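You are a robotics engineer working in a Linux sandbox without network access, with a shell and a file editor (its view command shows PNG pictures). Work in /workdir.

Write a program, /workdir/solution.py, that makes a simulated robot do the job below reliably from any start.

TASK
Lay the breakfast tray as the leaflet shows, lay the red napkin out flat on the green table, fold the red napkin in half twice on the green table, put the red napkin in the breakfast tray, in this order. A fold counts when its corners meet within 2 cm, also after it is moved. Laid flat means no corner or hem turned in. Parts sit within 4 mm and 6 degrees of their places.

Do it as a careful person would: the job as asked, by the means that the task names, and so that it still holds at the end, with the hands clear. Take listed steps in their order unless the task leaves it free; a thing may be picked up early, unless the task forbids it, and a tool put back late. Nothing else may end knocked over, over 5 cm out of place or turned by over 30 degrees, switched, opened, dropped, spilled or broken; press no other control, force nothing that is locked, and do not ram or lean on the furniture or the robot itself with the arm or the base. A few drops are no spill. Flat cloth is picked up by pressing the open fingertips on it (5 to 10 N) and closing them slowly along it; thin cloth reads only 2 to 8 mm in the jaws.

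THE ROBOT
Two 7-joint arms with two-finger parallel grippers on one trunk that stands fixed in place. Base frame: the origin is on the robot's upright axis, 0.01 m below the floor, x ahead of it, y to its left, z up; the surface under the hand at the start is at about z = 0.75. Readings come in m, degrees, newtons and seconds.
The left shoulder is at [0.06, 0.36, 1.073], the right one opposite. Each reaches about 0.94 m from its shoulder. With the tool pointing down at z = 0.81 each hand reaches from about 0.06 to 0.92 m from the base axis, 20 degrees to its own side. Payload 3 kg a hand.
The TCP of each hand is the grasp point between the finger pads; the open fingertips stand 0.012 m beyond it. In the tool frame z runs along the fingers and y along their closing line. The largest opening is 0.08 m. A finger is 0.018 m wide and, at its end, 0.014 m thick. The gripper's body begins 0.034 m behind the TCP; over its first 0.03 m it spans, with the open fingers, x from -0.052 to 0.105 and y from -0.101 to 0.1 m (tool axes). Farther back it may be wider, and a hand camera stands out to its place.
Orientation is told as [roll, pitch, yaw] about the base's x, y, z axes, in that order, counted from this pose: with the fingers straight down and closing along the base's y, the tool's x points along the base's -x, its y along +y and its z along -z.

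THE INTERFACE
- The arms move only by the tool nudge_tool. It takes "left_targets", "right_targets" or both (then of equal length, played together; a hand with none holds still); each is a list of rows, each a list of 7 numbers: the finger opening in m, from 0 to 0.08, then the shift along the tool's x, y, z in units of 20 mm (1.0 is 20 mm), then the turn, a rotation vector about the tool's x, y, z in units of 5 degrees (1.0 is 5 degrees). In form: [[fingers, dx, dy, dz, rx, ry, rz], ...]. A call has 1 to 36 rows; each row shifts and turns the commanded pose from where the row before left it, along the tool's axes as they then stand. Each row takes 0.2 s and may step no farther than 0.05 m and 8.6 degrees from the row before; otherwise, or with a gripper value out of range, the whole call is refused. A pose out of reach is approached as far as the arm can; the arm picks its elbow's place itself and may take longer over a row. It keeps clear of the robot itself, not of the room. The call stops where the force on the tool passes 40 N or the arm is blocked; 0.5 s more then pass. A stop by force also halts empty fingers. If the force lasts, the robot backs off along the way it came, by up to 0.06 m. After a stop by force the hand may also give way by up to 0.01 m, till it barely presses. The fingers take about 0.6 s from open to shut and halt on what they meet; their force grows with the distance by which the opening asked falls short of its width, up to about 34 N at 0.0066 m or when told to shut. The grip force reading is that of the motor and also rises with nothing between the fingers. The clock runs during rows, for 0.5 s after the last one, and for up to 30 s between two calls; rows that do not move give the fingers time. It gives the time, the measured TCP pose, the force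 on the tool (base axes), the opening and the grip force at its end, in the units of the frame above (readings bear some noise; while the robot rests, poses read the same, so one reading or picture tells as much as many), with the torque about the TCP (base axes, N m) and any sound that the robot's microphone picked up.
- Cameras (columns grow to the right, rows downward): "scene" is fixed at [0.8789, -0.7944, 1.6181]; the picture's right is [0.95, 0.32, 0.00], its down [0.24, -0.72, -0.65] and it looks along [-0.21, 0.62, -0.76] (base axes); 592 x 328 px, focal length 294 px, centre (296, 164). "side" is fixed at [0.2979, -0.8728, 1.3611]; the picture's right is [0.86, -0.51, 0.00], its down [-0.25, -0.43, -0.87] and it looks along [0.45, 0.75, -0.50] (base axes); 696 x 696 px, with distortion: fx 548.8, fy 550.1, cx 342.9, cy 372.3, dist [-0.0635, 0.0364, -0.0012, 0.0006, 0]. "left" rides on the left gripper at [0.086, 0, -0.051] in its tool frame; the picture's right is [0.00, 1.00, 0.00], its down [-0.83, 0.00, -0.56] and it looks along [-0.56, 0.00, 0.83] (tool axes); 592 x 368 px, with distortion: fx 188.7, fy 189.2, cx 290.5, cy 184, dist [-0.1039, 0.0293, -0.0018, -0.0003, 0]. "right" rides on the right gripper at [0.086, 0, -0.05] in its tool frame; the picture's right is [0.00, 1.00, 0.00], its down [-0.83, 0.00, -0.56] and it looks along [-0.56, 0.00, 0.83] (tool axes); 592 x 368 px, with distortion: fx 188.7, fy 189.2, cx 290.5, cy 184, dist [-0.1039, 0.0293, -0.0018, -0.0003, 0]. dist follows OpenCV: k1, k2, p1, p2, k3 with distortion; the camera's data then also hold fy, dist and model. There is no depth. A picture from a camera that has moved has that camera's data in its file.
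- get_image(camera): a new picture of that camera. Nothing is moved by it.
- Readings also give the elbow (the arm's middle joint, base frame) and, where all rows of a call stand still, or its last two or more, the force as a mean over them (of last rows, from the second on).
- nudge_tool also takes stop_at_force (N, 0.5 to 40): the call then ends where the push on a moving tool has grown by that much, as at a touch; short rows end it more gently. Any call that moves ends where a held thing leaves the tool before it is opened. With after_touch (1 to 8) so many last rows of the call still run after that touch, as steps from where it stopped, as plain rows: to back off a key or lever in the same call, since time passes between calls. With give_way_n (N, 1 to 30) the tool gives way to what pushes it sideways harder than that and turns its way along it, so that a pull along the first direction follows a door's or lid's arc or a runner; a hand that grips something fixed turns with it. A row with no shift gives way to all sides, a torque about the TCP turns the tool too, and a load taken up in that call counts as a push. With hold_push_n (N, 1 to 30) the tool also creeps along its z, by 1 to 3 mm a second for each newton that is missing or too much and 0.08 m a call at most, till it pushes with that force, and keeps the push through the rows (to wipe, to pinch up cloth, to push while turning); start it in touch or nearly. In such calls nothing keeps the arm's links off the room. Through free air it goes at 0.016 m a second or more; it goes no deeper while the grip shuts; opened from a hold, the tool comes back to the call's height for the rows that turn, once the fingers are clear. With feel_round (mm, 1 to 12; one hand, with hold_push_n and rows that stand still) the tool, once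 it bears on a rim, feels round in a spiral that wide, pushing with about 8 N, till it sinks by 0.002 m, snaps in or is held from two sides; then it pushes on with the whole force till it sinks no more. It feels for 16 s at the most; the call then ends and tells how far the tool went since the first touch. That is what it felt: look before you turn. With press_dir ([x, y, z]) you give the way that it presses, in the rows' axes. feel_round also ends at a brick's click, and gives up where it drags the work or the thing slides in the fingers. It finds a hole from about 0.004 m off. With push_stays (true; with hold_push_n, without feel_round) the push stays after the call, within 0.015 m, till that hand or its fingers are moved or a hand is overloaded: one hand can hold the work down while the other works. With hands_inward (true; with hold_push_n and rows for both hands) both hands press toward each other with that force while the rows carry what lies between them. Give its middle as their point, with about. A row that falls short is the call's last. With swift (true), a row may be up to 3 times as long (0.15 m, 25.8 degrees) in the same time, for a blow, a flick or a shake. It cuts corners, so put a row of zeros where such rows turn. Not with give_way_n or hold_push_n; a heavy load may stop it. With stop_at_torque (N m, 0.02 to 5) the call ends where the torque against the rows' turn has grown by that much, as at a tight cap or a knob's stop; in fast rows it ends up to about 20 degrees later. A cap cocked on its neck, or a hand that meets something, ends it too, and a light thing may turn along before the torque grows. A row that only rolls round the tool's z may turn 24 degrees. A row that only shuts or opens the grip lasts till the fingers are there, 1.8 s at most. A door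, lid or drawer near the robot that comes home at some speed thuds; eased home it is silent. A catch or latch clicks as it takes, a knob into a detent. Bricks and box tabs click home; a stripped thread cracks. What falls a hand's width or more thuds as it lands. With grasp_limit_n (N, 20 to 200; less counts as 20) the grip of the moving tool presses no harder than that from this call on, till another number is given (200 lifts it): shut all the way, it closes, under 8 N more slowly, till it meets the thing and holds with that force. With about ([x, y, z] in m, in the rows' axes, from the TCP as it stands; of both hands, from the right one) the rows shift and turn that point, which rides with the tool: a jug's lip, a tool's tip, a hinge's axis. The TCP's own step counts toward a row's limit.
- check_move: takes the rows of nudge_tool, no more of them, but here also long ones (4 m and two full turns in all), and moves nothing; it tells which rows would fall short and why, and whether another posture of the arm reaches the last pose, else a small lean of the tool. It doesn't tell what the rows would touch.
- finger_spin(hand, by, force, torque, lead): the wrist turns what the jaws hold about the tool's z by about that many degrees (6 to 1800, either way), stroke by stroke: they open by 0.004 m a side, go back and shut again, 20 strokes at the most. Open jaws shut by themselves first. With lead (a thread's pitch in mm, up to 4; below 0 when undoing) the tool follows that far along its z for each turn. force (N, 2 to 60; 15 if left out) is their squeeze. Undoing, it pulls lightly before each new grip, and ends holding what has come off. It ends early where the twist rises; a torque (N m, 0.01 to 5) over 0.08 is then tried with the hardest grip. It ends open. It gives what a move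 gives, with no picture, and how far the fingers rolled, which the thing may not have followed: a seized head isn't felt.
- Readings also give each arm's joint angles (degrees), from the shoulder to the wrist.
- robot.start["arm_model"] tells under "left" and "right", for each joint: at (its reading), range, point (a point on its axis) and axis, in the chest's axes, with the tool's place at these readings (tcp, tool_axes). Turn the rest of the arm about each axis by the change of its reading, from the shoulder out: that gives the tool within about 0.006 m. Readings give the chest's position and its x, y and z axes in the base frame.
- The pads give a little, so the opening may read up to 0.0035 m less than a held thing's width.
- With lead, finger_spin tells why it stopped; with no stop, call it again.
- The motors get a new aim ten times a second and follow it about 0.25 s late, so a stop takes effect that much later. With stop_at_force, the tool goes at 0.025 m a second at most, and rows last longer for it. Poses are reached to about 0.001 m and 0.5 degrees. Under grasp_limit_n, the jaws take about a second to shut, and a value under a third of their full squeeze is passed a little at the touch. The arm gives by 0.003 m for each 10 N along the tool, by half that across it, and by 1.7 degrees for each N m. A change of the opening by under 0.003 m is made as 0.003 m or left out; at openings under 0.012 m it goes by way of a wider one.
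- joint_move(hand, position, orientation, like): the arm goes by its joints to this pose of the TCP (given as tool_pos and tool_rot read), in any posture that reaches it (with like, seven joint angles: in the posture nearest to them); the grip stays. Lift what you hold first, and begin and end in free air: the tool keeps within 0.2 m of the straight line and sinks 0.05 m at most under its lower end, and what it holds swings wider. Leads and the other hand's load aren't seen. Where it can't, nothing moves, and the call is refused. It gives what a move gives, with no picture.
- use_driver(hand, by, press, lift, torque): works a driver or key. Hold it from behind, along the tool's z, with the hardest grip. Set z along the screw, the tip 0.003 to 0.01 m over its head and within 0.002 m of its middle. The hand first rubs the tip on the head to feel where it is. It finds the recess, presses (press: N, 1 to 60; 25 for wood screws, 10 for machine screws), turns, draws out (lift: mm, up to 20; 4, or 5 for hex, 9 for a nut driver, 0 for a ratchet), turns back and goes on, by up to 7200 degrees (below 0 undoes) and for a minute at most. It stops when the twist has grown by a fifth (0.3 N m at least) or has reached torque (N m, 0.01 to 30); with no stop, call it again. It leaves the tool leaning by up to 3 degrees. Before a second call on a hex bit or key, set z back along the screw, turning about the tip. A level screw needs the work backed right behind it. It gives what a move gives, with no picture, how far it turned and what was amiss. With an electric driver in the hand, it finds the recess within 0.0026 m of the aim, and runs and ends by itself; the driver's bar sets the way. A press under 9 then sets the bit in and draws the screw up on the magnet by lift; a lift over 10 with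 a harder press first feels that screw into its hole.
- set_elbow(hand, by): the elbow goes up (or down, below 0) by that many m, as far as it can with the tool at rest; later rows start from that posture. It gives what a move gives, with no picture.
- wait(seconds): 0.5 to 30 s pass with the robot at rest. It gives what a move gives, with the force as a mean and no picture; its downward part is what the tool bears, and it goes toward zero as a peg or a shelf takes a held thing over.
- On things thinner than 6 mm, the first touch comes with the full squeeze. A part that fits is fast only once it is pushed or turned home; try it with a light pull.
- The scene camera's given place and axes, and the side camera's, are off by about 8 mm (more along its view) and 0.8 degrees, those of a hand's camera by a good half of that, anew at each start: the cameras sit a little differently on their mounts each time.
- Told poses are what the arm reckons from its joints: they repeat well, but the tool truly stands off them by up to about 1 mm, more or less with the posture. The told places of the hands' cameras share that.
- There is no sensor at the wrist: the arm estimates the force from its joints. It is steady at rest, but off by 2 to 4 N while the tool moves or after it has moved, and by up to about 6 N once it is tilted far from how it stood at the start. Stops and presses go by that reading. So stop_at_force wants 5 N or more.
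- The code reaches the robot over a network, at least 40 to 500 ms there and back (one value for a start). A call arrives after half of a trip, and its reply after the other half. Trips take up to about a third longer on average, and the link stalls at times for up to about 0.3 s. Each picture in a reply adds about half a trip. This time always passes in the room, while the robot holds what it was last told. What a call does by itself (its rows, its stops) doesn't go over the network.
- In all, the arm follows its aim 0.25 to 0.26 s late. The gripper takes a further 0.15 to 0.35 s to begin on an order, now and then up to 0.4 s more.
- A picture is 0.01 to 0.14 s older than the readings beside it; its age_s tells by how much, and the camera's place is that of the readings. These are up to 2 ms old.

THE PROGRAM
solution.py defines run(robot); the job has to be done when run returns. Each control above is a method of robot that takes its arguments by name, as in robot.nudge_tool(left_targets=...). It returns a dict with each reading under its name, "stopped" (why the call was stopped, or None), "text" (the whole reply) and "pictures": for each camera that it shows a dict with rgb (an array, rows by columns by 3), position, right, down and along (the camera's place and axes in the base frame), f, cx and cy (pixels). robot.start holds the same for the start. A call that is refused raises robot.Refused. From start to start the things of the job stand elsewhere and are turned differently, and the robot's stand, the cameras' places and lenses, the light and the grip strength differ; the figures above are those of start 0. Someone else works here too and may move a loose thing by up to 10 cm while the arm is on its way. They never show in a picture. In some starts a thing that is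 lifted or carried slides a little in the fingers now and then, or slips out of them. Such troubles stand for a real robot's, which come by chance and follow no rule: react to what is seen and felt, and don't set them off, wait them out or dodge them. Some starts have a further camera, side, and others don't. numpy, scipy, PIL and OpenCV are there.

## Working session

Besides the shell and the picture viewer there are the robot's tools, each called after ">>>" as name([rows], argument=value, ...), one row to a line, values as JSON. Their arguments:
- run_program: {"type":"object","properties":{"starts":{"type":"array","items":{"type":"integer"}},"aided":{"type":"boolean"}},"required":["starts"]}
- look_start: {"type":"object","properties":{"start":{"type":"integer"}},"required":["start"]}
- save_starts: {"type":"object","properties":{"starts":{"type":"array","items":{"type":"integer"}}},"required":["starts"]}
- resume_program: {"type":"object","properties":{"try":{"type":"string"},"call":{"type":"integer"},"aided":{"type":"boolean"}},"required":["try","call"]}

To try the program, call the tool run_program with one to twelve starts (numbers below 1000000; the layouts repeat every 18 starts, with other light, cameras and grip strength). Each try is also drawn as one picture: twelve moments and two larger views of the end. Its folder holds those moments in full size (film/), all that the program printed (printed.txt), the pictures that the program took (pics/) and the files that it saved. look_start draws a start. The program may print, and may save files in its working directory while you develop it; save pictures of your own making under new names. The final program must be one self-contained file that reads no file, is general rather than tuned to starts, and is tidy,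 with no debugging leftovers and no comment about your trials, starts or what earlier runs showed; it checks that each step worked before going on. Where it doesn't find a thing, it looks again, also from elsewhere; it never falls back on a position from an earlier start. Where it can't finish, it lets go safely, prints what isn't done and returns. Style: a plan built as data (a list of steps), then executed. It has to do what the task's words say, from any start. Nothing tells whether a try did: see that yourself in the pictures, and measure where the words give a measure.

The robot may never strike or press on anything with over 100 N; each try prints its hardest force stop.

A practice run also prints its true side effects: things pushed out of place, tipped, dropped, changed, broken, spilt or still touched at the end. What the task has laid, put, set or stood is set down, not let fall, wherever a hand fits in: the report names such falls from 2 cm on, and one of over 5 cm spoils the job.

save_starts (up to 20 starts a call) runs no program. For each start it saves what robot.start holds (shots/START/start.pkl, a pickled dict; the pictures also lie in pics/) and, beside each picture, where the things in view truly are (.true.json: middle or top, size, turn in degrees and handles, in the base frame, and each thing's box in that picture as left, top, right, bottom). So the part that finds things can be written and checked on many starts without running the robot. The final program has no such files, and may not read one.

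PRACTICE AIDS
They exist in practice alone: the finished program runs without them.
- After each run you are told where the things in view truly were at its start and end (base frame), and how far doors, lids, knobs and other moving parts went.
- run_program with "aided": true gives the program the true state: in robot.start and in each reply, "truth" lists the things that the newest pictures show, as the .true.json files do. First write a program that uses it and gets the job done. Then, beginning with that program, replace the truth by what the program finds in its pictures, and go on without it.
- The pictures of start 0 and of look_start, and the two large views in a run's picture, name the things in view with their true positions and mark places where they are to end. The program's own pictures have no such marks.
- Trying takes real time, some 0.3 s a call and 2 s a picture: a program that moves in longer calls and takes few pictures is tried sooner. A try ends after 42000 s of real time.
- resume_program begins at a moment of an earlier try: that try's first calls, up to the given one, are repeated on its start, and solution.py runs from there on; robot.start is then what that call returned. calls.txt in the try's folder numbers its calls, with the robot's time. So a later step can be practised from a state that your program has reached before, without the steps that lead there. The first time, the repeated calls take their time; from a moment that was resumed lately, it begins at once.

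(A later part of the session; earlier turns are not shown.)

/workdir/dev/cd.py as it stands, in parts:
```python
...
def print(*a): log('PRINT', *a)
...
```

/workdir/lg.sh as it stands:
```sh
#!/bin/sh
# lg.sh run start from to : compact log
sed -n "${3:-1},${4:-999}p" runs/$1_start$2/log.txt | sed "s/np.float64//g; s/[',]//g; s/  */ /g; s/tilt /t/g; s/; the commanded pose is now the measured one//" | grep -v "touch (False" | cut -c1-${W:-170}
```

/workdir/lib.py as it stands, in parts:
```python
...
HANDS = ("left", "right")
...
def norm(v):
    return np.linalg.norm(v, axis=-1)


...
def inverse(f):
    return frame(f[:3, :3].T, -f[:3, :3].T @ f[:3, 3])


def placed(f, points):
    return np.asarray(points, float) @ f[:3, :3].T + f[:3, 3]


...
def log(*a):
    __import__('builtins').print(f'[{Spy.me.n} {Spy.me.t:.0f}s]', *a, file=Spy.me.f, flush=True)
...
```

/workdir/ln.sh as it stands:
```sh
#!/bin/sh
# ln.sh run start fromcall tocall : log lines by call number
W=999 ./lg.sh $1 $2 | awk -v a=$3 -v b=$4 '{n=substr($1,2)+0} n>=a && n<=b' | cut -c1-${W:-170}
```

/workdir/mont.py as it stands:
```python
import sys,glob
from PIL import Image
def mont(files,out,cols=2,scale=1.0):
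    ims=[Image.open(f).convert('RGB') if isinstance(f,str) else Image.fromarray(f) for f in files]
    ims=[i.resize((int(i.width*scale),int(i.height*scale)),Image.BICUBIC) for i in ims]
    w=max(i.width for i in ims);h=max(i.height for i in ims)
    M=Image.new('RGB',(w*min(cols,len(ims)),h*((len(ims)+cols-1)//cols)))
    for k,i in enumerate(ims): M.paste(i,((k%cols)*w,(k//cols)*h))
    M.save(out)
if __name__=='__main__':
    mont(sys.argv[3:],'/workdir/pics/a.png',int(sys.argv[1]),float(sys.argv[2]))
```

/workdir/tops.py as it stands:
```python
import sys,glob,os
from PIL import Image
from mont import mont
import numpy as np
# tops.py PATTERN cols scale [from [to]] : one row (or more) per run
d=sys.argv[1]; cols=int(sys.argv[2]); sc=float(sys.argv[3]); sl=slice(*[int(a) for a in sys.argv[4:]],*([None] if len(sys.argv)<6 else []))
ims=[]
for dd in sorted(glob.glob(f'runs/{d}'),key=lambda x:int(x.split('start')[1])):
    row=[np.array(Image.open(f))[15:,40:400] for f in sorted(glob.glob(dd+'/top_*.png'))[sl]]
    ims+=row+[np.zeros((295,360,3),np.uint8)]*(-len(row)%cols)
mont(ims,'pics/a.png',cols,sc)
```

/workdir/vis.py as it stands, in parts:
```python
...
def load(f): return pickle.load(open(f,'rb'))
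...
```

```bash
cd /workdir && grep -n "def lifts_by_two" -A34 src_old7/90_napkin.py; grep -n "def lifts_by_two" -A30 src_old5/90_napkin.py; cat t10.py | head -50
```

```text
52:def lifts_by_two_corners(bench, sheet):
53-    """Lifts by two corners of the outline that lie about side by side, the most promising first.
54-
55-    A napkin that is mostly open keeps its face up, unless several lays in a row have failed that way.
56-    """
57-    def promise(pair):
58-        repeats = sum(norm(p[:2] - corner.point[:2]) < 0.1 for p, corner in product(bench.tried, pair))
59-        repeats += 2 * sum(norm(lane[:2] - (pair[0].point + pair[1].point)[:2] / 2) < 0.1 for lane in bench.lays[-3:])
60-        return hem_likeness(*pair) - 0.06 * repeats
61-
62-    yaw = bearing(bench.table[:, 0])
63-    pairs = [(a, b) for a, b in product(sheet.corners, repeat=2)
64-             if norm(a.point - b.point) > 0.2 and abs(bearing(a.point - b.point) - 90) < 60]
65-    stance = {hand: pose([0, 0.12 * SIDE[hand], 0]) for hand in HANDS}
66-    lanes = {way: find_lanes(bench, stance, BY_A_HEM, [yaw + way])[0][1] for way in (0, 180)}
67-    keep_face = sheet.openness > 0.7 and len(bench.lays) % 4 < 3
68-    for left, right in sorted(pairs, key=promise, reverse=True)[:8]:
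69-        ahead = bearing(left.point - right.point) - 90
70-        inward = heading(ahead) * np.sign((sheet.middle - left.point) @ heading(ahead))
71-        lane = lanes[180 if keep_face and inward @ heading(ahead) > 0 else 0]
72-        taut = hem_likeness(left, right) > 0.6 and norm(left.point - right.point) > NAPKIN - 0.015
73-        options = product(corner_pinches(bench, sheet, "left", left, right.point - left.point, yaw - ahead)[:12],
74-                          corner_pinches(bench, sheet, "right", right, left.point - right.point, yaw - ahead)[:12])
75-        lifts = (Lift(bench, {"left": a, "right": b}, lane[3] + ahead - yaw)
76-                 for (_, a), (_, b) in sorted(options, key=lambda pair: pair[0][0] + pair[1][0]))
77-        for lift in islice((lift for lift in lifts if lift.fits(lift.place)), 2):
78-            drape = BY_A_HEM._replace(length=NAPKIN + FINGERTIP - abs((lift.place[:3] - left.point) @ inward))
79-            if lift.fits(*way_up(lift, lane), *descent(lane, drape._replace(run=drape.length))):
80-                yield lift, lane, drape, taut
81-
82-
83-def way_up(lift, lane):
84-    return behind(lift.place, 0, 0.3), behind(lane, 0.17, SHAKING_HEIGHT)
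85-
86-
52:def lifts_by_two_corners(bench, sheet):
53-    """Lifts by two corners of the outline that lie about side by side, the most promising first.
54-
55-    With each come its lane and whether the corners lie a whole hem apart.
56-    """
57-    def promise(pair):
58-        repeats = sum(norm(p[:2] - corner.point[:2]) < 0.08 for p, corner in product(bench.tried, pair))
59-        return hem_likeness(*pair) - 0.06 * repeats
60-
61-    yaw = bearing(bench.table[:, 0])
62-    pairs = [(a, b) for a, b in product(sheet.corners, repeat=2)
63-             if norm(a.point - b.point) > 0.2 and abs(bearing(a.point - b.point) - 90) < 60]
64-    stance = {hand: pose([0, 0.12 * SIDE[hand], 0]) for hand in HANDS}
65-    lanes = {way: find_lanes(bench, stance, BY_A_HEM, [yaw + way])[0][1] for way in (0, 180)}
66-    for left, right in sorted(pairs, key=promise, reverse=True)[:8]:
67-        ahead = bearing(left.point - right.point) - 90
68-        lane = lanes[180 if (sheet.middle - left.point) @ heading(ahead) > -0.02 else 0]
69-        options = product(corner_pinches(bench, sheet, "left", left, right.point - left.point, yaw - ahead)[:12],
70-                          corner_pinches(bench, sheet, "right", right, left.point - right.point, yaw - ahead)[:12])
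71-        lifts = (Lift(bench, {"left": a, "right": b}, lane[3] + ahead - yaw)
72-                 for (_, a), (_, b) in sorted(options, key=lambda pair: pair[0][0] + pair[1][0]))
73-        for lift in islice((lift for lift in lifts if lift.fits(lift.place)), 2):
74-            if lift.fits(*way_up(lift, lane), *descent(lane, BY_A_HEM)):
75-                yield lift, lane, hem_likeness(left, right) > 0.6 and norm(left.point - right.point) > NAPKIN - 0.015
76-
77-
78-def way_up(lift, lane):
79-    return behind(lift.place, 0, 0.3), behind(lane, 0.17, SHAKING_HEIGHT)
80-
81-
82-def hang_by_two_corners(bench, lift, lane, taut):
"""endgame lays: face, held own corners, grips -> result"""
import sys,glob,re,ast,numpy as np,collections
rows=[]
for d in sorted(sum([glob.glob(f'runs/{r}_*') for r in sys.argv[1:]],[])):
    last=None; pin=[]; kind=None
    for l in open(d+'/log.txt'):
        if '] sheet' in l and '[[' in l:
            m=re.search(r'sheet \[(.*?)\] (\d+) (\(.*\))',l); o,op,_=ast.literal_eval(m.group(3)); o=np.array(o); sides=np.array(m.group(1).split(),int); st=int(m.group(2))
            if kind and len(pin)==2 and last is not None and all(p[2]!='MISS' for p in pin):
                ids=[int(np.linalg.norm(last[:,:2]-p[0],axis=1).argmin()) for p in pin]; dist=[np.linalg.norm(last[i,:2]-p[0]) for i,p in zip(ids,pin)]
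                if max(dist)<70 and (ids[0]-ids[1])%2 and np.linalg.norm(last[ids[0]]-last[ids[1]])>340:
                    v=last[ids[0]]-last[ids[1]]; hb=np.degrees(np.arctan2(v[1],v[0]))
                    g=''.join(sorted('L' if a<20 else 'X' if a>70 else 's' for a in [abs((p[1]+90-hb+90)%180-90) for p in pin]))
                    face='+' if np.cross(o[1]-o[0],o[2]-o[1])[2]>0 else '-'
                    rows.append((g,kind,face,''.join(map(str,sorted(i+1 for i in ids))),st<11 and abs(sides-364).max()<16.5,op,d[5:]+':'+l.split()[0][1:]))
            last=o; pin=[]; kind=None
        elif 'HANG2' in l: kind=' '.join(l.split()[3:-1]); pin=[]
        elif 'PINCH' in l: m=re.search(r'gap \S+ (\S+) (\[.*?\]) yaw (\S+)',l); pin.append((np.array(ast.literal_eval(m.group(2))),int(m.group(3)),m.group(1)))
        elif 'PRINT' in l: kind=None
for key in ((0,1),(0,2,3)):
    G=collections.defaultdict(list)
    for r in rows: G[tuple(r[k] for k in key)].append(r)
    for k in sorted(G):
        if len(key)==2 or k[0] in('LL','XX'): print(*k,f'{sum(r[4] for r in G[k])}/{len(G[k])}',' '.join(f'{r[5]*100:.0f}' for r in G[k]))
    print()
from PIL import Image
from mont import mont
import cv2
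ims=[]
for r in sorted([r for r in rows if r[0] in('LL','XX') and not r[4]],key=lambda r:r[:1]+r[2:4]):
    d,n=r[6].split(':'); a=np.array(Image.open(f'runs/{d}/top_{int(n):04d}.png'))[15:,40:400].copy()
    cv2.putText(a,f'{d[9:]} {r[0]}{r[2]}{r[3]} {r[1]}',(110,285),0,.8,(255,255,255),2); ims.append(a)
mont(ims[:36],'pics/a.png',6,.85)
```

```bash
cd /workdir && cat > t21.py <<'E'
"""two-hand lays: openness before -> after, by keep-face / turn-over"""
import sys,glob,re,ast,numpy as np,collections
G=collections.defaultdict(list)
for d in sorted(sum([glob.glob(f'runs/{r}_*') for r in sys.argv[1:]],[])):
    last=None; pin=[]; lay=None
    for l in open(d+'/log.txt'):
        if '] sheet' in l and '[[' in l:
            m=re.search(r'sheet \[(.*?)\] (\d+) (\(.*\))',l); o,op,_=ast.literal_eval(m.group(3)); o=np.array(o)
            if lay is not None and len(pin)==2 and last is not None:
                mid=last[0][:,:2].mean(0); ahead=(mid-np.mean(pin,0))[0]
                kind='mid' if abs(ahead)<25 else 'keep' if (ahead>0)==(abs(lay)>90) else 'turn'
                G[(min(int(last[1]*100)//15*15,75),kind,'v' if abs(lay)>90 else '^')].append(op)
            last=(o,op); pin=[]; lay=None
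        elif 'FOLD ' in l: last=None
        elif 'HANG2' in l: pin=[]
        elif 'PINCH' in l: m=re.search(r'gap \S+ (\S+) (\[.*?\]) yaw (\S+)',l); pin.append(np.array(ast.literal_eval(m.group(2))))
        elif '] lay ' in l: lay=int(re.search(r'\],? (-?\d+)',l.split('lay',1)[1]).group(1))
        elif 'F1' in l or 'PRINT' in l: pin=[]
for k in sorted(G): print(k,len(G[k]),round(np.mean(G[k]),2),np.percentile(G[k],[10,50,90]).round(2))
E
python3 t21.py 073; echo; python3 t21.py 051 042; ./ln.sh 073 44 1039 1065 | head -30; grep -n -B3 -A3 "measured one" runs/073_start46/log.txt | cut -c1-330 | head -30
```

```text
(15, 'keep', '^') 4 0.32 [0.26 0.32 0.38]
(15, 'mid', '^') 5 0.45 [0.3  0.43 0.63]
(30, 'keep', '^') 19 0.5 [0.34 0.46 0.67]
(30, 'mid', '^') 24 0.51 [0.34 0.5  0.71]
(30, 'turn', '^') 8 0.4 [0.27 0.34 0.62]
(45, 'keep', '^') 12 0.56 [0.42 0.57 0.7 ]
(45, 'mid', '^') 8 0.57 [0.38 0.61 0.74]
(45, 'turn', '^') 13 0.59 [0.44 0.56 0.78]
(60, 'keep', '^') 11 0.64 [0.42 0.72 0.73]
(60, 'mid', '^') 3 0.44 [0.42 0.45 0.47]
(60, 'turn', '^') 54 0.7 [0.6  0.72 0.79]
(75, 'keep', '^') 3 0.78 [0.77 0.77 0.79]
(75, 'turn', '^') 51 0.76 [0.7  0.76 0.8 ]

(15, 'keep', '^') 3 0.48 [0.39 0.46 0.59]
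(15, 'keep', 'v') 2 0.6 [0.51 0.6  0.68]
(15, 'mid', '^') 6 0.44 [0.35 0.4  0.58]
(15, 'mid', 'v') 9 0.36 [0.28 0.36 0.44]
(15, 'turn', 'v') 7 0.35 [0.29 0.31 0.43]
(30, 'keep', '^') 7 0.51 [0.41 0.51 0.63]
(30, 'keep', 'v') 1 0.28 [0.28 0.28 0.28]
(30, 'mid', '^') 7 0.63 [0.45 0.56 0.92]
(30, 'mid', 'v') 11 0.57 [0.43 0.52 0.77]
(30, 'turn', '^') 1 0.5 [0.5 0.5 0.5]
(30, 'turn', 'v') 7 0.58 [0.52 0.57 0.68]
(45, 'keep', '^') 15 0.66 [0.44 0.63 0.92]
(45, 'keep', 'v') 11 0.73 [0.47 0.8  0.94]
(45, 'mid', '^') 3 0.78 [0.55 0.91 0.95]
(45, 'mid', 'v') 12 0.65 [0.42 0.55 0.97]
(60, 'keep', '^') 4 0.88 [0.79 0.88 0.96]
(60, 'keep', 'v') 8 0.84 [0.72 0.88 0.93]
(60, 'mid', '^') 2 0.9 [0.84 0.9  0.95]
(60, 'mid', 'v') 2 0.72 [0.55 0.72 0.89]
(75, 'keep', '^') 75 0.87 [0.77 0.88 0.97]
(75, 'keep', 'v') 87 0.89 [0.81 0.9  0.96]
[1039 2266s] HANG2 slack -15
[1042 2278s] ! nudge_tool [the left wrist leant on something up to 36 N]
[1043 2279s] ! nudge_tool [the left wrist leant on something up to 37 N]
[1044 2280s] ! nudge_tool [the left wrist leant on something up to 34 N]
[1045 2282s] ! nudge_tool [the left wrist leant on something up to 33 N]
[1046 2284s] ! nudge_tool [the left wrist leant on something up to 41 N stopped in row 6 (left hand): the arm was blocked (hand on the other arm)]
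[1047 2285s] ! nudge_tool [left hand out of reach approached as far as the arm can: row 4 (row 4: the arm would meet the other arm; short by 0.013 m and 0.0 degrees) the 
[1048 2286s] PINCH l gap 0.054 54.0 [-83 120] yaw 1 lean 0 sw 13
[1048 2286s] PINCH r gap 0.048 MISS [53 -5] yaw 165 lean 0 sw 8
[1048 2286s] SETBACK in spread_napkin the fingers did not catch the napkin
[1048 2286s] PRINT lay the napkin out flat: the fingers did not catch the napkin
[1050 2289s] ! nudge_tool [left hand out of reach approached as far as the arm can: row 1 (row 1: the arm would meet the other arm; short by 0.014 m and 0.0 degrees)]
[1051 2290s] ! nudge_tool [left hand out of reach approached as far as the arm can: row 1 (row 1: the arm would meet the other arm; short by 0.005 m and 0.0 degrees)]
[1052 2291s] ! nudge_tool [left hand out of reach approached as far as the arm can: row 1 (row 1: the arm would meet the other arm; short by 0.044 m and 0.0 degrees)]
[1052 2291s] SETBACK in spread_napkin the arm fell short
[1052 2291s] PRINT lay the napkin out flat: the arm fell short
[1054 2294s] ! nudge_tool [left hand out of reach approached as far as the arm can: row 1 (row 1: the arm would meet the other arm; short by 0.007 m and 0.0 degrees)]
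[1055 2295s] ! nudge_tool [left hand out of reach approached as far as the arm can: row 1 (row 1: the arm would meet the other arm; short by 0.009 m and 0.0 degrees)]
[1056 2296s] ! nudge_tool [left hand out of reach approached as far as the arm can: row 1 (row 1: the arm would meet the other arm; short by 0.037 m and 0.0 degrees)]
[1056 2296s] SETBACK in spread_napkin the arm fell short
[1056 2296s] PRINT lay the napkin out flat: the arm fell short
[1058 2298s] ! nudge_tool [left hand out of reach approached as far as the arm can: row 1 (row 1: the arm would meet the other arm; short by 0.019 m and 0.0 degrees)]
[1059 2299s] ! nudge_tool [left hand out of reach approached as far as the arm can: row 1 (row 1: the arm would meet the other arm; short by 0.009 m and 0.0 degrees)]
[1060 2300s] ! nudge_tool [left hand out of reach approached as far as the arm can: row 1 (row 1: the arm would meet the other arm; short by 0.037 m and 0.0 degrees)]
[1060 2300s] SETBACK in spread_napkin the arm fell short
[1060 2300s] PRINT lay the napkin out flat: the arm fell short
[1062 2302s] ! nudge_tool [left hand out of reach approached as far as the arm can: row 1 (row 1: the arm would meet the other arm; short by 0.019 m and 0.0 degrees)]
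[1063 2303s] ! nudge_tool [left hand out of reach approached as far as the arm can: row 1 (row 1: the arm would meet the other arm; short by 0.009 m and 0.0 degrees)]
[1064 2304s] ! nudge_tool [left hand out of reach approached as far as the arm can: row 1 (row 1: the arm would meet the other arm; short by 0.037 m and 0.0 degrees)]
[1064 2304s] SETBACK in spread_napkin the arm fell short
7-[37 64s] plan_transfer ('right', 0.0, [0.5, 0.043, 0.804, 0.0, 0.0, 28.419], [0.528, -0.386, 0.81, 0.0, 0.0, 28.419], 'direct')
8-[43 76s] touch (False, [-0.2, 0.0, -0.4], [0.1, 0.0, -1.0])
9-[45 78s] pick_up ('[-0.4  0.3 25.4] tilt 179.8@41', '[ 0.   0.4 25.3] tilt 178.8@-8', 0.0531)
10:[46 81s]   ! nudge_tool ['stopped in row 7 (right hand): the held thing left the tool; the commanded pose is now the measured one']
11:[48 85s] SETBACK in lay_part stopped in row 7 (right hand): the held thing left the tool; the commanded pose is now the measured one
12:[48 85s] PRINT stand the juice glass in the tray: stopped in row 7 (right hand): the held thing left the tool; the commanded pose is now the measured one
13-[61 103s] locate ('juice glass', ['egg', 'egg c', 'honey', 'juice', 'salt '], '[420.1 102.5 764.7] tilt 88.0@144', '[419. 102. 765.] tilt 88.0@154')
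14-[61 103s] plan_transfer ('right', 13.4, [0.395, 0.12, 0.773, 0.0, 38.0, 144.414], [0.476, 0.098, 0.81, 0.0, -50.0, -1.589], 'relay')
15-[67 147s] touch (False, [0.9, -0.1, -0.1], [1.5, 0.2, 1.0])
--
137-[509 1194s] PINCH l gap 0.048 2.0 [197, 403] yaw -16 lean 0 sw 0
138-[509 1194s] PINCH r gap 0.048 2.0 [172, 131] yaw -50 lean -12 sw -4
139-[515 1215s] stretch 0.371
140:[521 1228s]   ! nudge_tool ['stopped in row 14 (right hand): the force on the tool passed its limit at 40 N (the readings are from after the stop); the commanded pose is now the measured one']
141:[521 1228s] SETBACK in lay stopped in row 14 (right hand): the force on the tool passed its limit at 40 N (the readings are from after the stop); the commanded pose is now the measured one
142:[521 1228s] PRINT lay the napkin out flat: stopped in row 14 (right hand): the force on the tool passed its limit at 40 N (the readings are from after the stop); the commanded pose is now the measured one
143-[528 1244s] sheet [ 83 472 132 352] 71 ([[-100, 264, 29], [-227, 69, 9], [-102, -136, 1], [-204, 107, 3]], 0.36, 43)
144-[531 1250s] HANG2 slack -2
145-[535 1262s] PINCH l gap 0.048 2.3 [-101, 265] yaw -17 lean 0 sw 2
--
238-[849 2047s] PINCH l gap 0.048 2.0 [-29, 412] yaw -13 lean 0 sw 6
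239-[849 2047s] PINCH r gap 0.048 12.8 [151, 192] yaw -9 lean 0 sw 0
240-[855 2068s] stretch 0.385
241:[861 2081s]   ! nudge_tool ['stopped in row 15 (right hand): the force on the tool passed its limit at 40 N (the readings are from after the stop); the commanded pose is now the measured one']
242:[861 2081s] SETBACK in lay stopped in row 15 (right hand): the force on the tool passed its limit at 40 N (the readings are from after the stop); the commanded pose is now the measured one
243:[861 2081s] PRINT lay the napkin out flat: stopped in row 15 (right hand): the force on the tool passed its limit at 40 N (the readings are from after the stop); the commanded pose is now the measured one
244-[868 2095s] sheet [363 337 314 147] 21 ([[-11, 94, 1], [-12, -108, 14], [-268, 96, 1], [34, 292, 1]], 0.55, 44)
245-[871 2103s] HANG2 slack -2
246-[875 2118s] PINCH l gap 0.048 2.6 [48, 135] yaw -18 lean 0 sw 1
```

```bash
cd /workdir && cat > jt.py <<'E'
import pickle,sys,numpy as np
from lib import *
D=pickle.load(open(f'runs/{sys.argv[1]}/data.pkl','rb'))
for n,r in D['joints']:
    if int(sys.argv[2])<=n<=int(sys.argv[3]): print(n,*[f"{h[0]} {np.round(r[h+'_tool_pos'],3)} T{(placed(inverse(D['table']),r[h+'_tool_pos'])*1e3).round().astype(int)} {np.round(r[h+'_tool_rot']).astype(int)} e{np.round(r[h+'_elbow'],2)} F{np.round(r[h+'_force']).astype(int)}"+(f" {np.round(r[h+'_joint angles']).astype(int)}" if len(sys.argv)>4 else '') for h in HANDS])
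E
python3 jt.py 073_start44 1036 1044 j; python3 jt.py 073_start46 518 523; python3 jt.py 073_start46 858 862; grep -h -E "leant|passed its|blocked|out of reach" runs/073_start3*/log.txt runs/073_start4[01256]/log.txt | grep "! " | cut -c1-220 | head -40
```

```text
1038 l [0.676 0.187 1.098] T[ -1 311 359] [0 0 1] e[0.23 0.37 1.35] F[ 1  0 -2] [-22  20  44  94 -15  71  26] r [ 0.643 -0.192  1.098] T[  0 -69 359] [  0   0 166] e[ 0.2  -0.36  1.37] F[-2  0  0] [ -21   12   40  103   -8   68 -144]
1040 l [0.577 0.005 0.79 ] T[-84 120  51] [0 0 1] e[0.33 0.3  1.25] F[ 0  1 -1] [  3  44  32 107 -36  39  58] r [ 0.702 -0.133  0.79 ] T[53 -5 51] [  0   0 166] e[ 0.35 -0.35  1.22] F[-2  1  2] [  -5   50   29   93  -32   45 -128]
1041 l [0.577 0.005 0.754] T[-84 121  15] [0 0 1] e[0.34 0.3  1.23] F[0 0 0] [  4  49  31 105 -40  37  60] r [ 0.702 -0.132  0.756] T[54 -5 17] [  0   0 166] e[ 0.36 -0.34  1.2 ] F[-2 -1  4] [  -4   54   27   91  -33   43 -127]
1042 l [ 0.583 -0.014  0.754] T[-76 102  15] [0 0 2] e[0.34 0.28 1.22] F[-3 -2 14] [  7  51  30 101 -39  39  61] r [ 0.713 -0.119  0.755] T[63 10 16] [  0   1 165] e[ 0.36 -0.33  1.19] F[-4  2  7] [  -2   56   26   87  -33   44 -126]
1043 l [ 0.583 -0.015  0.757] T[-76 101  18] [0 0 2] e[0.34 0.28 1.22] F[ 1  0 -2] [  7  50  30 101 -39  39  61] r [ 0.711 -0.12   0.757] T[61  8 18] [  0   0 165] e[ 0.36 -0.33  1.19] F[-2  0  1] [  -2   56   27   88  -33   45 -126]
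1044 l [ 0.583 -0.014  0.756] T[-76 102  17] [0 0 2] e[0.34 0.28 1.22] F[ 1  0 -1] [  7  50  30 101 -39  39  61] r [ 0.711 -0.12   0.756] T[61  8 17] [  0   0 165] e[ 0.36 -0.33  1.19] F[-2  0  1] [  -2   56   27   88  -33   45 -126]
519 l [0.291 0.154 1.053] T[-282  291  314] [ 0  0 -8] e[-0.11  0.4   1.35] F[-1 -3  0] r [ 0.28  -0.218  1.054] T[-283  -82  315] [  0   0 -41] e[-0.1  -0.5   1.32] F[-2  3 -1]
520 l [0.291 0.154 1.053] T[-282  290  315] [ 0  0 -8] e[-0.11  0.4   1.35] F[-2 -3 -1] r [ 0.28  -0.218  1.054] T[-283  -82  316] [  0   0 -41] e[-0.1  -0.5   1.32] F[-2  2 -1]
521 l [0.515 0.147 0.838] T[-58 290  99] [ 0  0 -8] e[0.23 0.31 1.35] F[ 1 -1 -1] r [ 0.506 -0.225  0.839] T[-57 -82 101] [  0   0 -41] e[ 0.19 -0.3   1.36] F[0 1 0]
522 l [0.514 0.146 0.839] T[-58 289 100] [ 0  0 -8] e[0.23 0.31 1.35] F[ 1 -1  0] r [ 0.504 -0.224  0.84 ] T[-58 -81 102] [  0   0 -41] e[ 0.19 -0.29  1.36] F[0 1 0]
523 l [0.514 0.146 0.779] T[-58 289  41] [ 0  0 -8] e[0.26 0.3  1.32] F[ 0 -2 -1] r [ 0.503 -0.224  0.779] T[-59 -81  41] [  0   0 -41] e[ 0.24 -0.27  1.33] F[-2  2 -1]
859 l [0.283 0.171 1.053] T[-291  308  315] [  0   0 -51] e[-0.17  0.33  1.3 ] F[ 1 -1  0] r [ 0.271 -0.215  1.052] T[-292  -79  314] [  0   0 -46] e[-0.13 -0.47  1.31] F[-2  2 -1]
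860 l [0.282 0.171 1.053] T[-291  307  315] [  0   0 -51] e[-0.17  0.33  1.3 ] F[ 1 -2  0] r [ 0.272 -0.215  1.052] T[-291  -79  314] [  0   0 -46] e[-0.13 -0.47  1.31] F[-3  3  0]
861 l [0.532 0.161 0.818] T[-41 304  80] [  0   0 -51] e[0.27 0.37 1.33] F[ 0  0 -1] r [ 0.524 -0.223  0.818] T[-39 -79  80] [  0   0 -46] e[ 0.22 -0.3   1.35] F[0 2 0]
862 l [0.531 0.162 0.818] T[-42 306  80] [  0   0 -50] e[0.27 0.37 1.32] F[ 0 -2  0] r [ 0.523 -0.223  0.818] T[-40 -79  80] [  0   0 -46] e[ 0.22 -0.3   1.35] F[0 3 1]
[655 1356s]   ! nudge_tool ['right hand out of reach, approached as far as the arm can: row 8 (row 8: the arm is stretched; short by 0.001 m and 0.0 degrees)']
[275 513s]   ! nudge_tool ['stopped in row 20 (right hand): the force on the tool passed its limit at 42 N (the readings are from after the stop); the commanded pose is now the measured one']
[658 1413s]   ! nudge_tool ['stopped in row 8 (left hand): the force on the tool passed its limit at 40 N (the readings are from after the stop); the commanded pose is now the measured one']
[521 1228s]   ! nudge_tool ['stopped in row 14 (right hand): the force on the tool passed its limit at 40 N (the readings are from after the stop); the commanded pose is now the measured one']
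[755 1814s]   ! nudge_tool ['right hand out of reach, approached as far as the arm can: row 19 (row 19: the arm is stretched; short by 0.004 m and 1.0 degrees)']
[756 1815s]   ! nudge_tool ['right hand out of reach, approached as far as the arm can: row 1 (row 1: the arm is stretched; short by 0.007 m and 0.0 degrees)']
[808 1950s]   ! nudge_tool ['right hand out of reach, approached as far as the arm can: row 19 (row 19: the arm is stretched; short by 0.005 m and 1.0 degrees)']
[809 1951s]   ! nudge_tool ['right hand out of reach, approached as far as the arm can: row 1 (row 1: the arm is stretched; short by 0.008 m and 0.0 degrees)']
[861 2081s]   ! nudge_tool ['stopped in row 15 (right hand): the force on the tool passed its limit at 40 N (the readings are from after the stop); the commanded pose is now the measured one']
```

View /workdir/runs/073_start44/film.png

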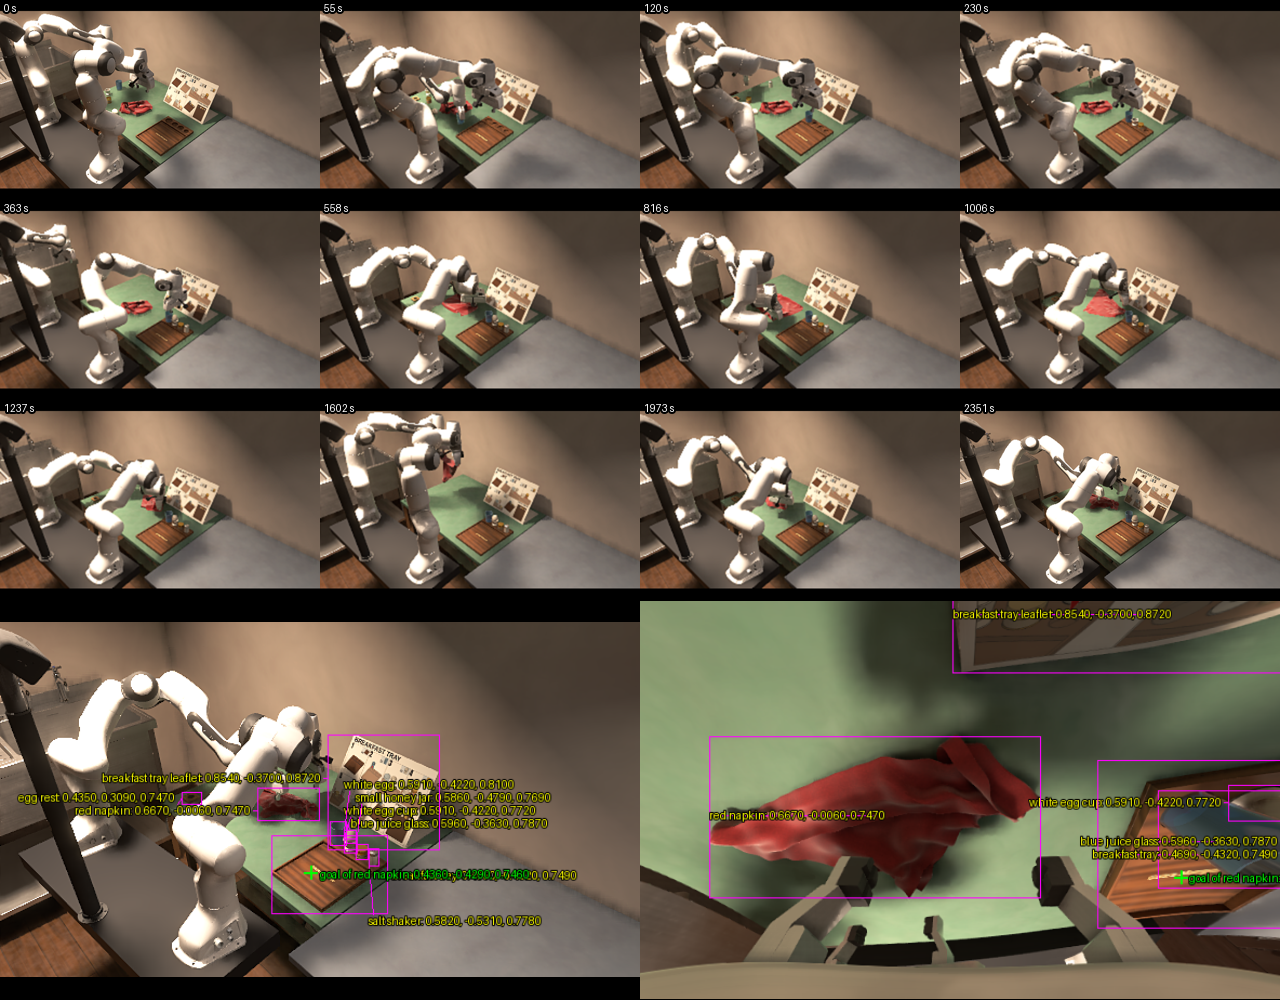

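```bash
cd /workdir && cat t9.py | head -20; python3 - <<'E'
import pickle,numpy as np
D=pickle.load(open('runs/073_start46/data.pkl','rb')); last=None
for n,p in sorted(D['pics'].items()):
    t=p['truth'].get('breakfast tray leaflet')
    if t and (last is None or np.linalg.norm(np.array(t['centre'])-last)>.003): print(n,t['centre'],t['yaw'],t['size']); last=np.array(t['centre'])
E
python3 jt.py 073_start46 520 521 j;  python3 jt.py 073_start46 860 861 j; python3 jt.py 073_start38 274 275 j; python3 jt.py 073_start39 657 658 j; ./ln.sh 073 38 262 276; ./ln.sh 073 39 640 659
```

```text
"""when did things other than the napkin move (napkin stage): t9.py RUN"""
import sys,glob,pickle,numpy as np
for d in sorted(glob.glob(f'runs/{sys.argv[1]}_start*'),key=lambda s:int(s.split('start')[1])):
    try: D=pickle.load(open(d+'/data.pkl','rb'))
    except Exception: continue
    last={}; out=[]
    for n in sorted(D['pics']):
        for k,t in D['pics'][n]['truth'].items():
            if 'centre' not in t or 'napkin' in k or not any(w in k for w in ('tray','rest','leaflet')): continue
            c=np.array(t['centre'])
            if k in last and np.linalg.norm(c-last[k][1])>.004: out.append(f"{k[:14]} {last[k][0]}-{n} {np.round((c-last[k][1])[:2]*1e3).astype(int)}")
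            last[k]=(n,c)
    print(d[5:],'; '.join(out[:8]))
2 [0.754, -0.312, 0.871] -90.0 [0.42, 0.193, 0.265]
294 [0.741, -0.331, 0.871] -86.0 [0.42, 0.193, 0.265]
499 [0.667, -0.324, 0.871] -61.0 [0.42, 0.193, 0.265]
527 [0.696, -0.31, 0.871] -68.0 [0.42, 0.193, 0.265]
606 [0.687, -0.321, 0.871] -65.0 [0.42, 0.193, 0.265]
621 [0.697, -0.329, 0.871] -68.0 [0.42, 0.193, 0.265]
735 [0.695, -0.332, 0.871] -67.0 [0.42, 0.193, 0.265]
867 [0.714, -0.326, 0.871] -71.0 [0.42, 0.193, 0.265]
938 [0.716, -0.331, 0.871] -71.0 [0.42, 0.193, 0.265]
963 [0.714, -0.337, 0.871] -71.0 [0.42, 0.193, 0.265]
520 l [0.291 0.154 1.053] T[-282  290  315] [ 0  0 -8] e[-0.11  0.4   1.35] F[-2 -3 -1] [ 22 -46  19 160  14  65  22] r [ 0.28  -0.218  1.054] T[-283  -82  316] [  0   0 -41] e[-0.1  -0.5   1.32] F[-2  2 -1] [ 40 -56  -6 166  -6  70  79]
521 l [0.515 0.147 0.838] T[-58 290  99] [ 0  0 -8] e[0.23 0.31 1.35] F[ 1 -1 -1] [  9  17  15 137 -10  27  24] r [ 0.506 -0.225  0.839] T[-57 -82 101] [  0   0 -41] e[ 0.19 -0.3   1.36] F[0 1 0] [ 36  13 -17 144   9  25  51]
860 l [0.282 0.171 1.053] T[-291  307  315] [  0   0 -51] e[-0.17  0.33  1.3 ] F[ 1 -2  0] [  3 -57  34 161  30  73 -36] r [ 0.272 -0.215  1.052] T[-291  -79  314] [  0   0 -46] e[-0.13 -0.47  1.31] F[-3  3  0] [ 31 -58   3 167   3  70  78]
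861 l [0.532 0.161 0.818] T[-41 304  80] [  0   0 -51] e[0.27 0.37 1.33] F[ 0  0 -1] [-18  26  37 133 -34  29  -4] r [ 0.524 -0.223  0.818] T[-39 -79  80] [  0   0 -46] e[ 0.22 -0.3   1.35] F[0 2 0] [ 20  18  -3 140   3  23  61]
274 l [0.364 0.187 1.113] T[-237  244  365] [  0   0 -64] e[-0.1   0.32  1.36] F[-2  2  1] [ -2 -42  27 147  19  73 -51] r [ 0.361 -0.176  1.113] T[-300 -114  365] [ 0  0 -1] e[-0.08 -0.36  1.37] F[1 0 0] [  9 -39  19 147  12  71  21]
275 l [0.651 0.185 0.802] T[ 46 193  53] [  0   1 -64] e[0.32 0.36 1.27] F[-1  0 -1] [ -8  38  25 110 -26  37 -30] r [ 0.653 -0.178  0.803] T[ -13 -164   54] [0 0 0] e[ 0.31 -0.32  1.28] F[ 1 -1  2] [  4  36  14 110 -14  35  27]
657 l [0.691 0.118 0.76 ] T[ -2 280  17] [0 0 0] e[0.34 0.29 1.22] F[-1 -2  5] [ 12  49  10  94 -13  38  28] r [ 0.716 -0.125  0.757] T[11 36 14] [  0   0 -33] e[ 0.35 -0.29  1.2 ] F[-1  0  6] [ 12  52   9  88 -12  41  60]
658 l [0.723 0.136 0.755] T[ 31 296  12] [0 0 0] e[0.35 0.29 1.2 ] F[1 3 2] [ 10  53  10  87 -12  41  25] r [ 0.748 -0.137  0.757] T[43 22 15] [  0   0 -33] e[ 0.36 -0.29  1.18] F[ 0 -2  1] [ 11  56   9  79 -11  45  57]
[264 481s] PINCH l gap 0.054 2.7 [91 150] yaw -88 lean 0 sw 6
[264 481s] PINCH r gap 0.048 2.3 [-61 -28] yaw -25 lean 0 sw 5
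[270 501s] stretch 0.363
[275 513s] ! nudge_tool [stopped in row 20 (right hand): the force on the tool passed its limit at 42 N (the readings are from after the stop)]
[275 513s] SETBACK in lay stopped in row 20 (right hand): the force on the tool passed its limit at 42 N (the readings are from after the stop)
[275 513s] PRINT lay the napkin out flat: stopped in row 20 (right hand): the force on the tool passed its limit at 42 N (the readings are from after the stop)
[642 1381s] PINCH l gap 0.048 1.9 [0 343] yaw -4 lean 0 sw 2
[642 1381s] PINCH r gap 0.054 2.4 [-31 63] yaw -36 lean 0 sw 3
[647 1391s] stretch 0.282
[653 1403s] lay ([17 141] 3 run60 [1.8 2.0] [[-51 158 0] [-291 98 0] [-164 -225 0] [-98 -136 0]])
[658 1413s] ! nudge_tool [stopped in row 8 (left hand): the force on the tool passed its limit at 40 N (the readings are from after the stop)]
[658 1413s] let_go_of_hem [[-35 160 4] [-260 76 0] [-105 -262 0] [-44 -145 0]]
[659 1414s] SETBACK in spread_napkin the napkin does not lie flat
[659 1414s] PRINT lay the napkin out flat: the napkin does not lie flat
```

```bash
cd /workdir && python3 t9.py 073; ./ln.sh 073 46 271 298; python3 jt.py 073_start46 284 295; ./ln.sh 073 46 476 503;  python3 jt.py 073_start46 490 499; python3 tops.py 073_start46 6 .8 2 20
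```

```text
073_start37 breakfast tray 548-572 [14 -2]
073_start38 breakfast tray 229-254 [ 8 -3]
073_start39 breakfast tray 1028-1052 [11 -2]
073_start40 
073_start41 
073_start42 
073_start44 
073_start45 
073_start46 breakfast tray 268-294 [-13 -19]; breakfast tray 474-499 [-74   7]; breakfast tray 503-527 [29 14]; breakfast tray 581-606 [ -9 -11]; breakfast tray 607-621 [10 -8]; breakfast tray 843-867 [19  6]; breakfast tray 912-938 [ 2 -4]; breakfast tray 939-963 [-2 -6]
[271 571s] HANG2 slack -2
[275 585s] PINCH l gap 0.048 2.9 [-33 339] yaw 44 lean 0 sw 1
[275 585s] PINCH r gap 0.048 8.7 [2 67] yaw -11 lean 0 sw 3
[280 599s] stretch 0.279
[286 613s] lay ([188 294] -2 run110 [2.9 8.7] [[-179 -16 1] [-27 154 1] [-217 34 1] [25 -135 5]])
[291 630s] let_go_of_hem [[-132 -12 1] [-14 189 2] [-192 21 1] [64 -166 1]]
[295 637s] sheet [327 344 123 344] 25 ([[38 280 1] [165 485 1] [-24 314 1] [234 125 1]] 0.45 32)
[298 640s] sheet [325 345 125 341] 25 ([[38 280 1] [165 485 1] [-24 314 1] [234 125 1]] 0.45 32)
284 l [0.288 0.297 1.13 ] T[-289  434  391] [ 0  0 34] e[-0.18  0.39  1.29] F[-1  0  0] r [0.28  0.018 1.13 ] T[-290  155  392] [  0   0 -20] e[-0.01 -0.36  1.39] F[0 2 2]
285 l [0.288 0.296 1.13 ] T[-289  433  392] [ 0  0 34] e[-0.18  0.39  1.29] F[-1  0  0] r [0.28  0.018 1.131] T[-289  155  393] [  0   0 -20] e[-0.01 -0.36  1.39] F[-1  1  2]
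286 l [0.764 0.284 0.778] T[187 434  40] [ 0  0 34] e[0.36 0.33 1.21] F[-1 -1  1] r [0.757 0.004 0.779] T[188 154  41] [  0 -18 -20] e[ 0.34 -0.21  1.15] F[0 3 3]
287 l [0.744 0.265 0.761] T[168 414  23] [ 0  0 34] e[0.35 0.33 1.21] F[0 0 0] r [0.738 0.024 0.761] T[169 174  23] [  0   0 -20] e[ 0.35 -0.22  1.11] F[-1 -1  2]
288 l [0.744 0.265 0.756] T[168 414  18] [ 0  0 34] e[0.36 0.32 1.21] F[-1  1  1] r [0.739 0.024 0.756] T[169 174  18] [  0   0 -20] e[ 0.35 -0.22  1.1 ] F[-1 -1  2]
289 l [0.744 0.265 0.756] T[168 414  18] [ 0  0 35] e[0.36 0.32 1.21] F[0 0 1] r [0.739 0.024 0.755] T[169 173  17] [  0   0 -20] e[ 0.35 -0.22  1.1 ] F[-1 -1  2]
290 l [0.735 0.278 0.753] T[158 427  15] [ 0  0 34] e[0.35 0.33 1.22] F[0 0 4] r [0.733 0.008 0.754] T[163 157  16] [  0   0 -20] e[ 0.35 -0.23  1.12] F[-1 -1  6]
291 l [0.775 0.296 0.753] T[197 446  15] [ 0  0 34] e[0.37 0.34 1.18] F[-2 -4  4] r [ 0.771 -0.011  0.754] T[203 139  15] [  0   0 -20] e[ 0.36 -0.23  1.07] F[-3  3  5]
292 l [0.774 0.299 0.81 ] T[197 449  72] [ 0  0 35] e[0.35 0.34 1.22] F[ 0 -1 -1] r [ 0.772 -0.013  0.81 ] T[203 137  72] [  0   0 -20] e[ 0.36 -0.23  1.12] F[0 0 0]
293 l [0.584 0.339 1.098] T[  5 484 360] [  0   0 -92] e[0.11 0.35 1.39] F[-1  0  0] r [ 0.573 -0.041  1.099] T[  5 104 361] [ 0  0 88] e[ 0.18 -0.31  1.37] F[-2  1 -1]
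[476 1100s] HANG2 slack -2
[480 1114s] PINCH l gap 0.048 2.3 [66 346] yaw -71 lean 0 sw 1
[480 1114s] PINCH r gap 0.054 2.0 [219 165] yaw 167 lean 21 sw 0
[486 1136s] stretch 0.353
[491 1151s] lay ([170 276] -2 run-20 [2.3 2.0] [[-9 160 44] [-138 -36 1] [-29 -177 7] [-134 65 1]])
[496 1164s] let_go_of_hem [[21 159 17] [-103 -1 1] [-20 -201 5] [-86 98 1]]
[500 1170s] sheet [214 273 97 443] 34 ([[165 432 23] [47 275 1] [171 57 1] [65 373 1]] 0.35 42)
[503 1174s] sheet [212 342 36 420] 34 ([[165 432 23] [47 275 1] [171 57 1] [65 373 1]] 0.35 42)
490 l [0.413 0.313 1.118] T[-164  453  380] [   0    0 -117] e[-0.06  0.35  1.38] F[-1  0  0] r [ 0.404 -0.04   1.119] T[-164  100  381] [  0   0 122] e[ 0.02 -0.32  1.4 ] F[0 1 0]
491 l [0.748 0.303 0.778] T[170 452  40] [   0    0 -117] e[0.35 0.35 1.22] F[-1 -2  0] r [ 0.739 -0.05   0.779] T[171  99  41] [  0  24 122] e[ 0.33 -0.2   1.17] F[-1  3  1]
492 l [0.728 0.284 0.76 ] T[151 433  22] [   0    0 -117] e[0.35 0.34 1.23] F[0 0 1] r [ 0.719 -0.03   0.76 ] T[151 118  22] [  0  24 122] e[ 0.32 -0.19  1.16] F[-1  0  3]
493 l [0.728 0.284 0.756] T[151 432  17] [   0    0 -117] e[0.35 0.34 1.22] F[-1  0  3] r [ 0.72  -0.03   0.756] T[152 119  18] [  0  24 122] e[ 0.32 -0.19  1.16] F[0 2 5]
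494 l [0.727 0.284 0.755] T[150 433  17] [   0    0 -117] e[0.35 0.34 1.22] F[-2  0  1] r [ 0.719 -0.03   0.756] T[151 119  17] [  0  24 122] e[ 0.32 -0.19  1.16] F[1 1 5]
495 l [0.711 0.291 0.754] T[134 440  16] [   0    0 -117] e[0.34 0.35 1.23] F[ 0 -2  5] r [ 0.702 -0.041  0.755] T[134 108  17] [  0  24 122] e[ 0.32 -0.19  1.18] F[1 2 4]
496 l [0.751 0.31  0.754] T[173 460  16] [   0    0 -117] e[0.36 0.35 1.21] F[-1  1  4] r [ 0.74  -0.062  0.756] T[173  88  17] [  0  24 122] e[ 0.33 -0.2   1.16] F[0 1 0]
497 l [0.75  0.311 0.811] T[173 460  73] [   0    0 -117] e[0.34 0.36 1.24] F[0 0 0] r [ 0.74  -0.062  0.816] T[173  88  77] [  0  24 122] e[ 0.32 -0.21  1.2 ] F[ 1  0 -1]
498 l [0.571 0.32  1.099] T[ -7 464 361] [  0   0 -92] e[0.1  0.35 1.4 ] F[ 0 -1  0] r [ 0.56  -0.057  1.098] T[ -7  87 360] [ 0  0 88] e[ 0.16 -0.3   1.38] F[-3 -2  1]
```

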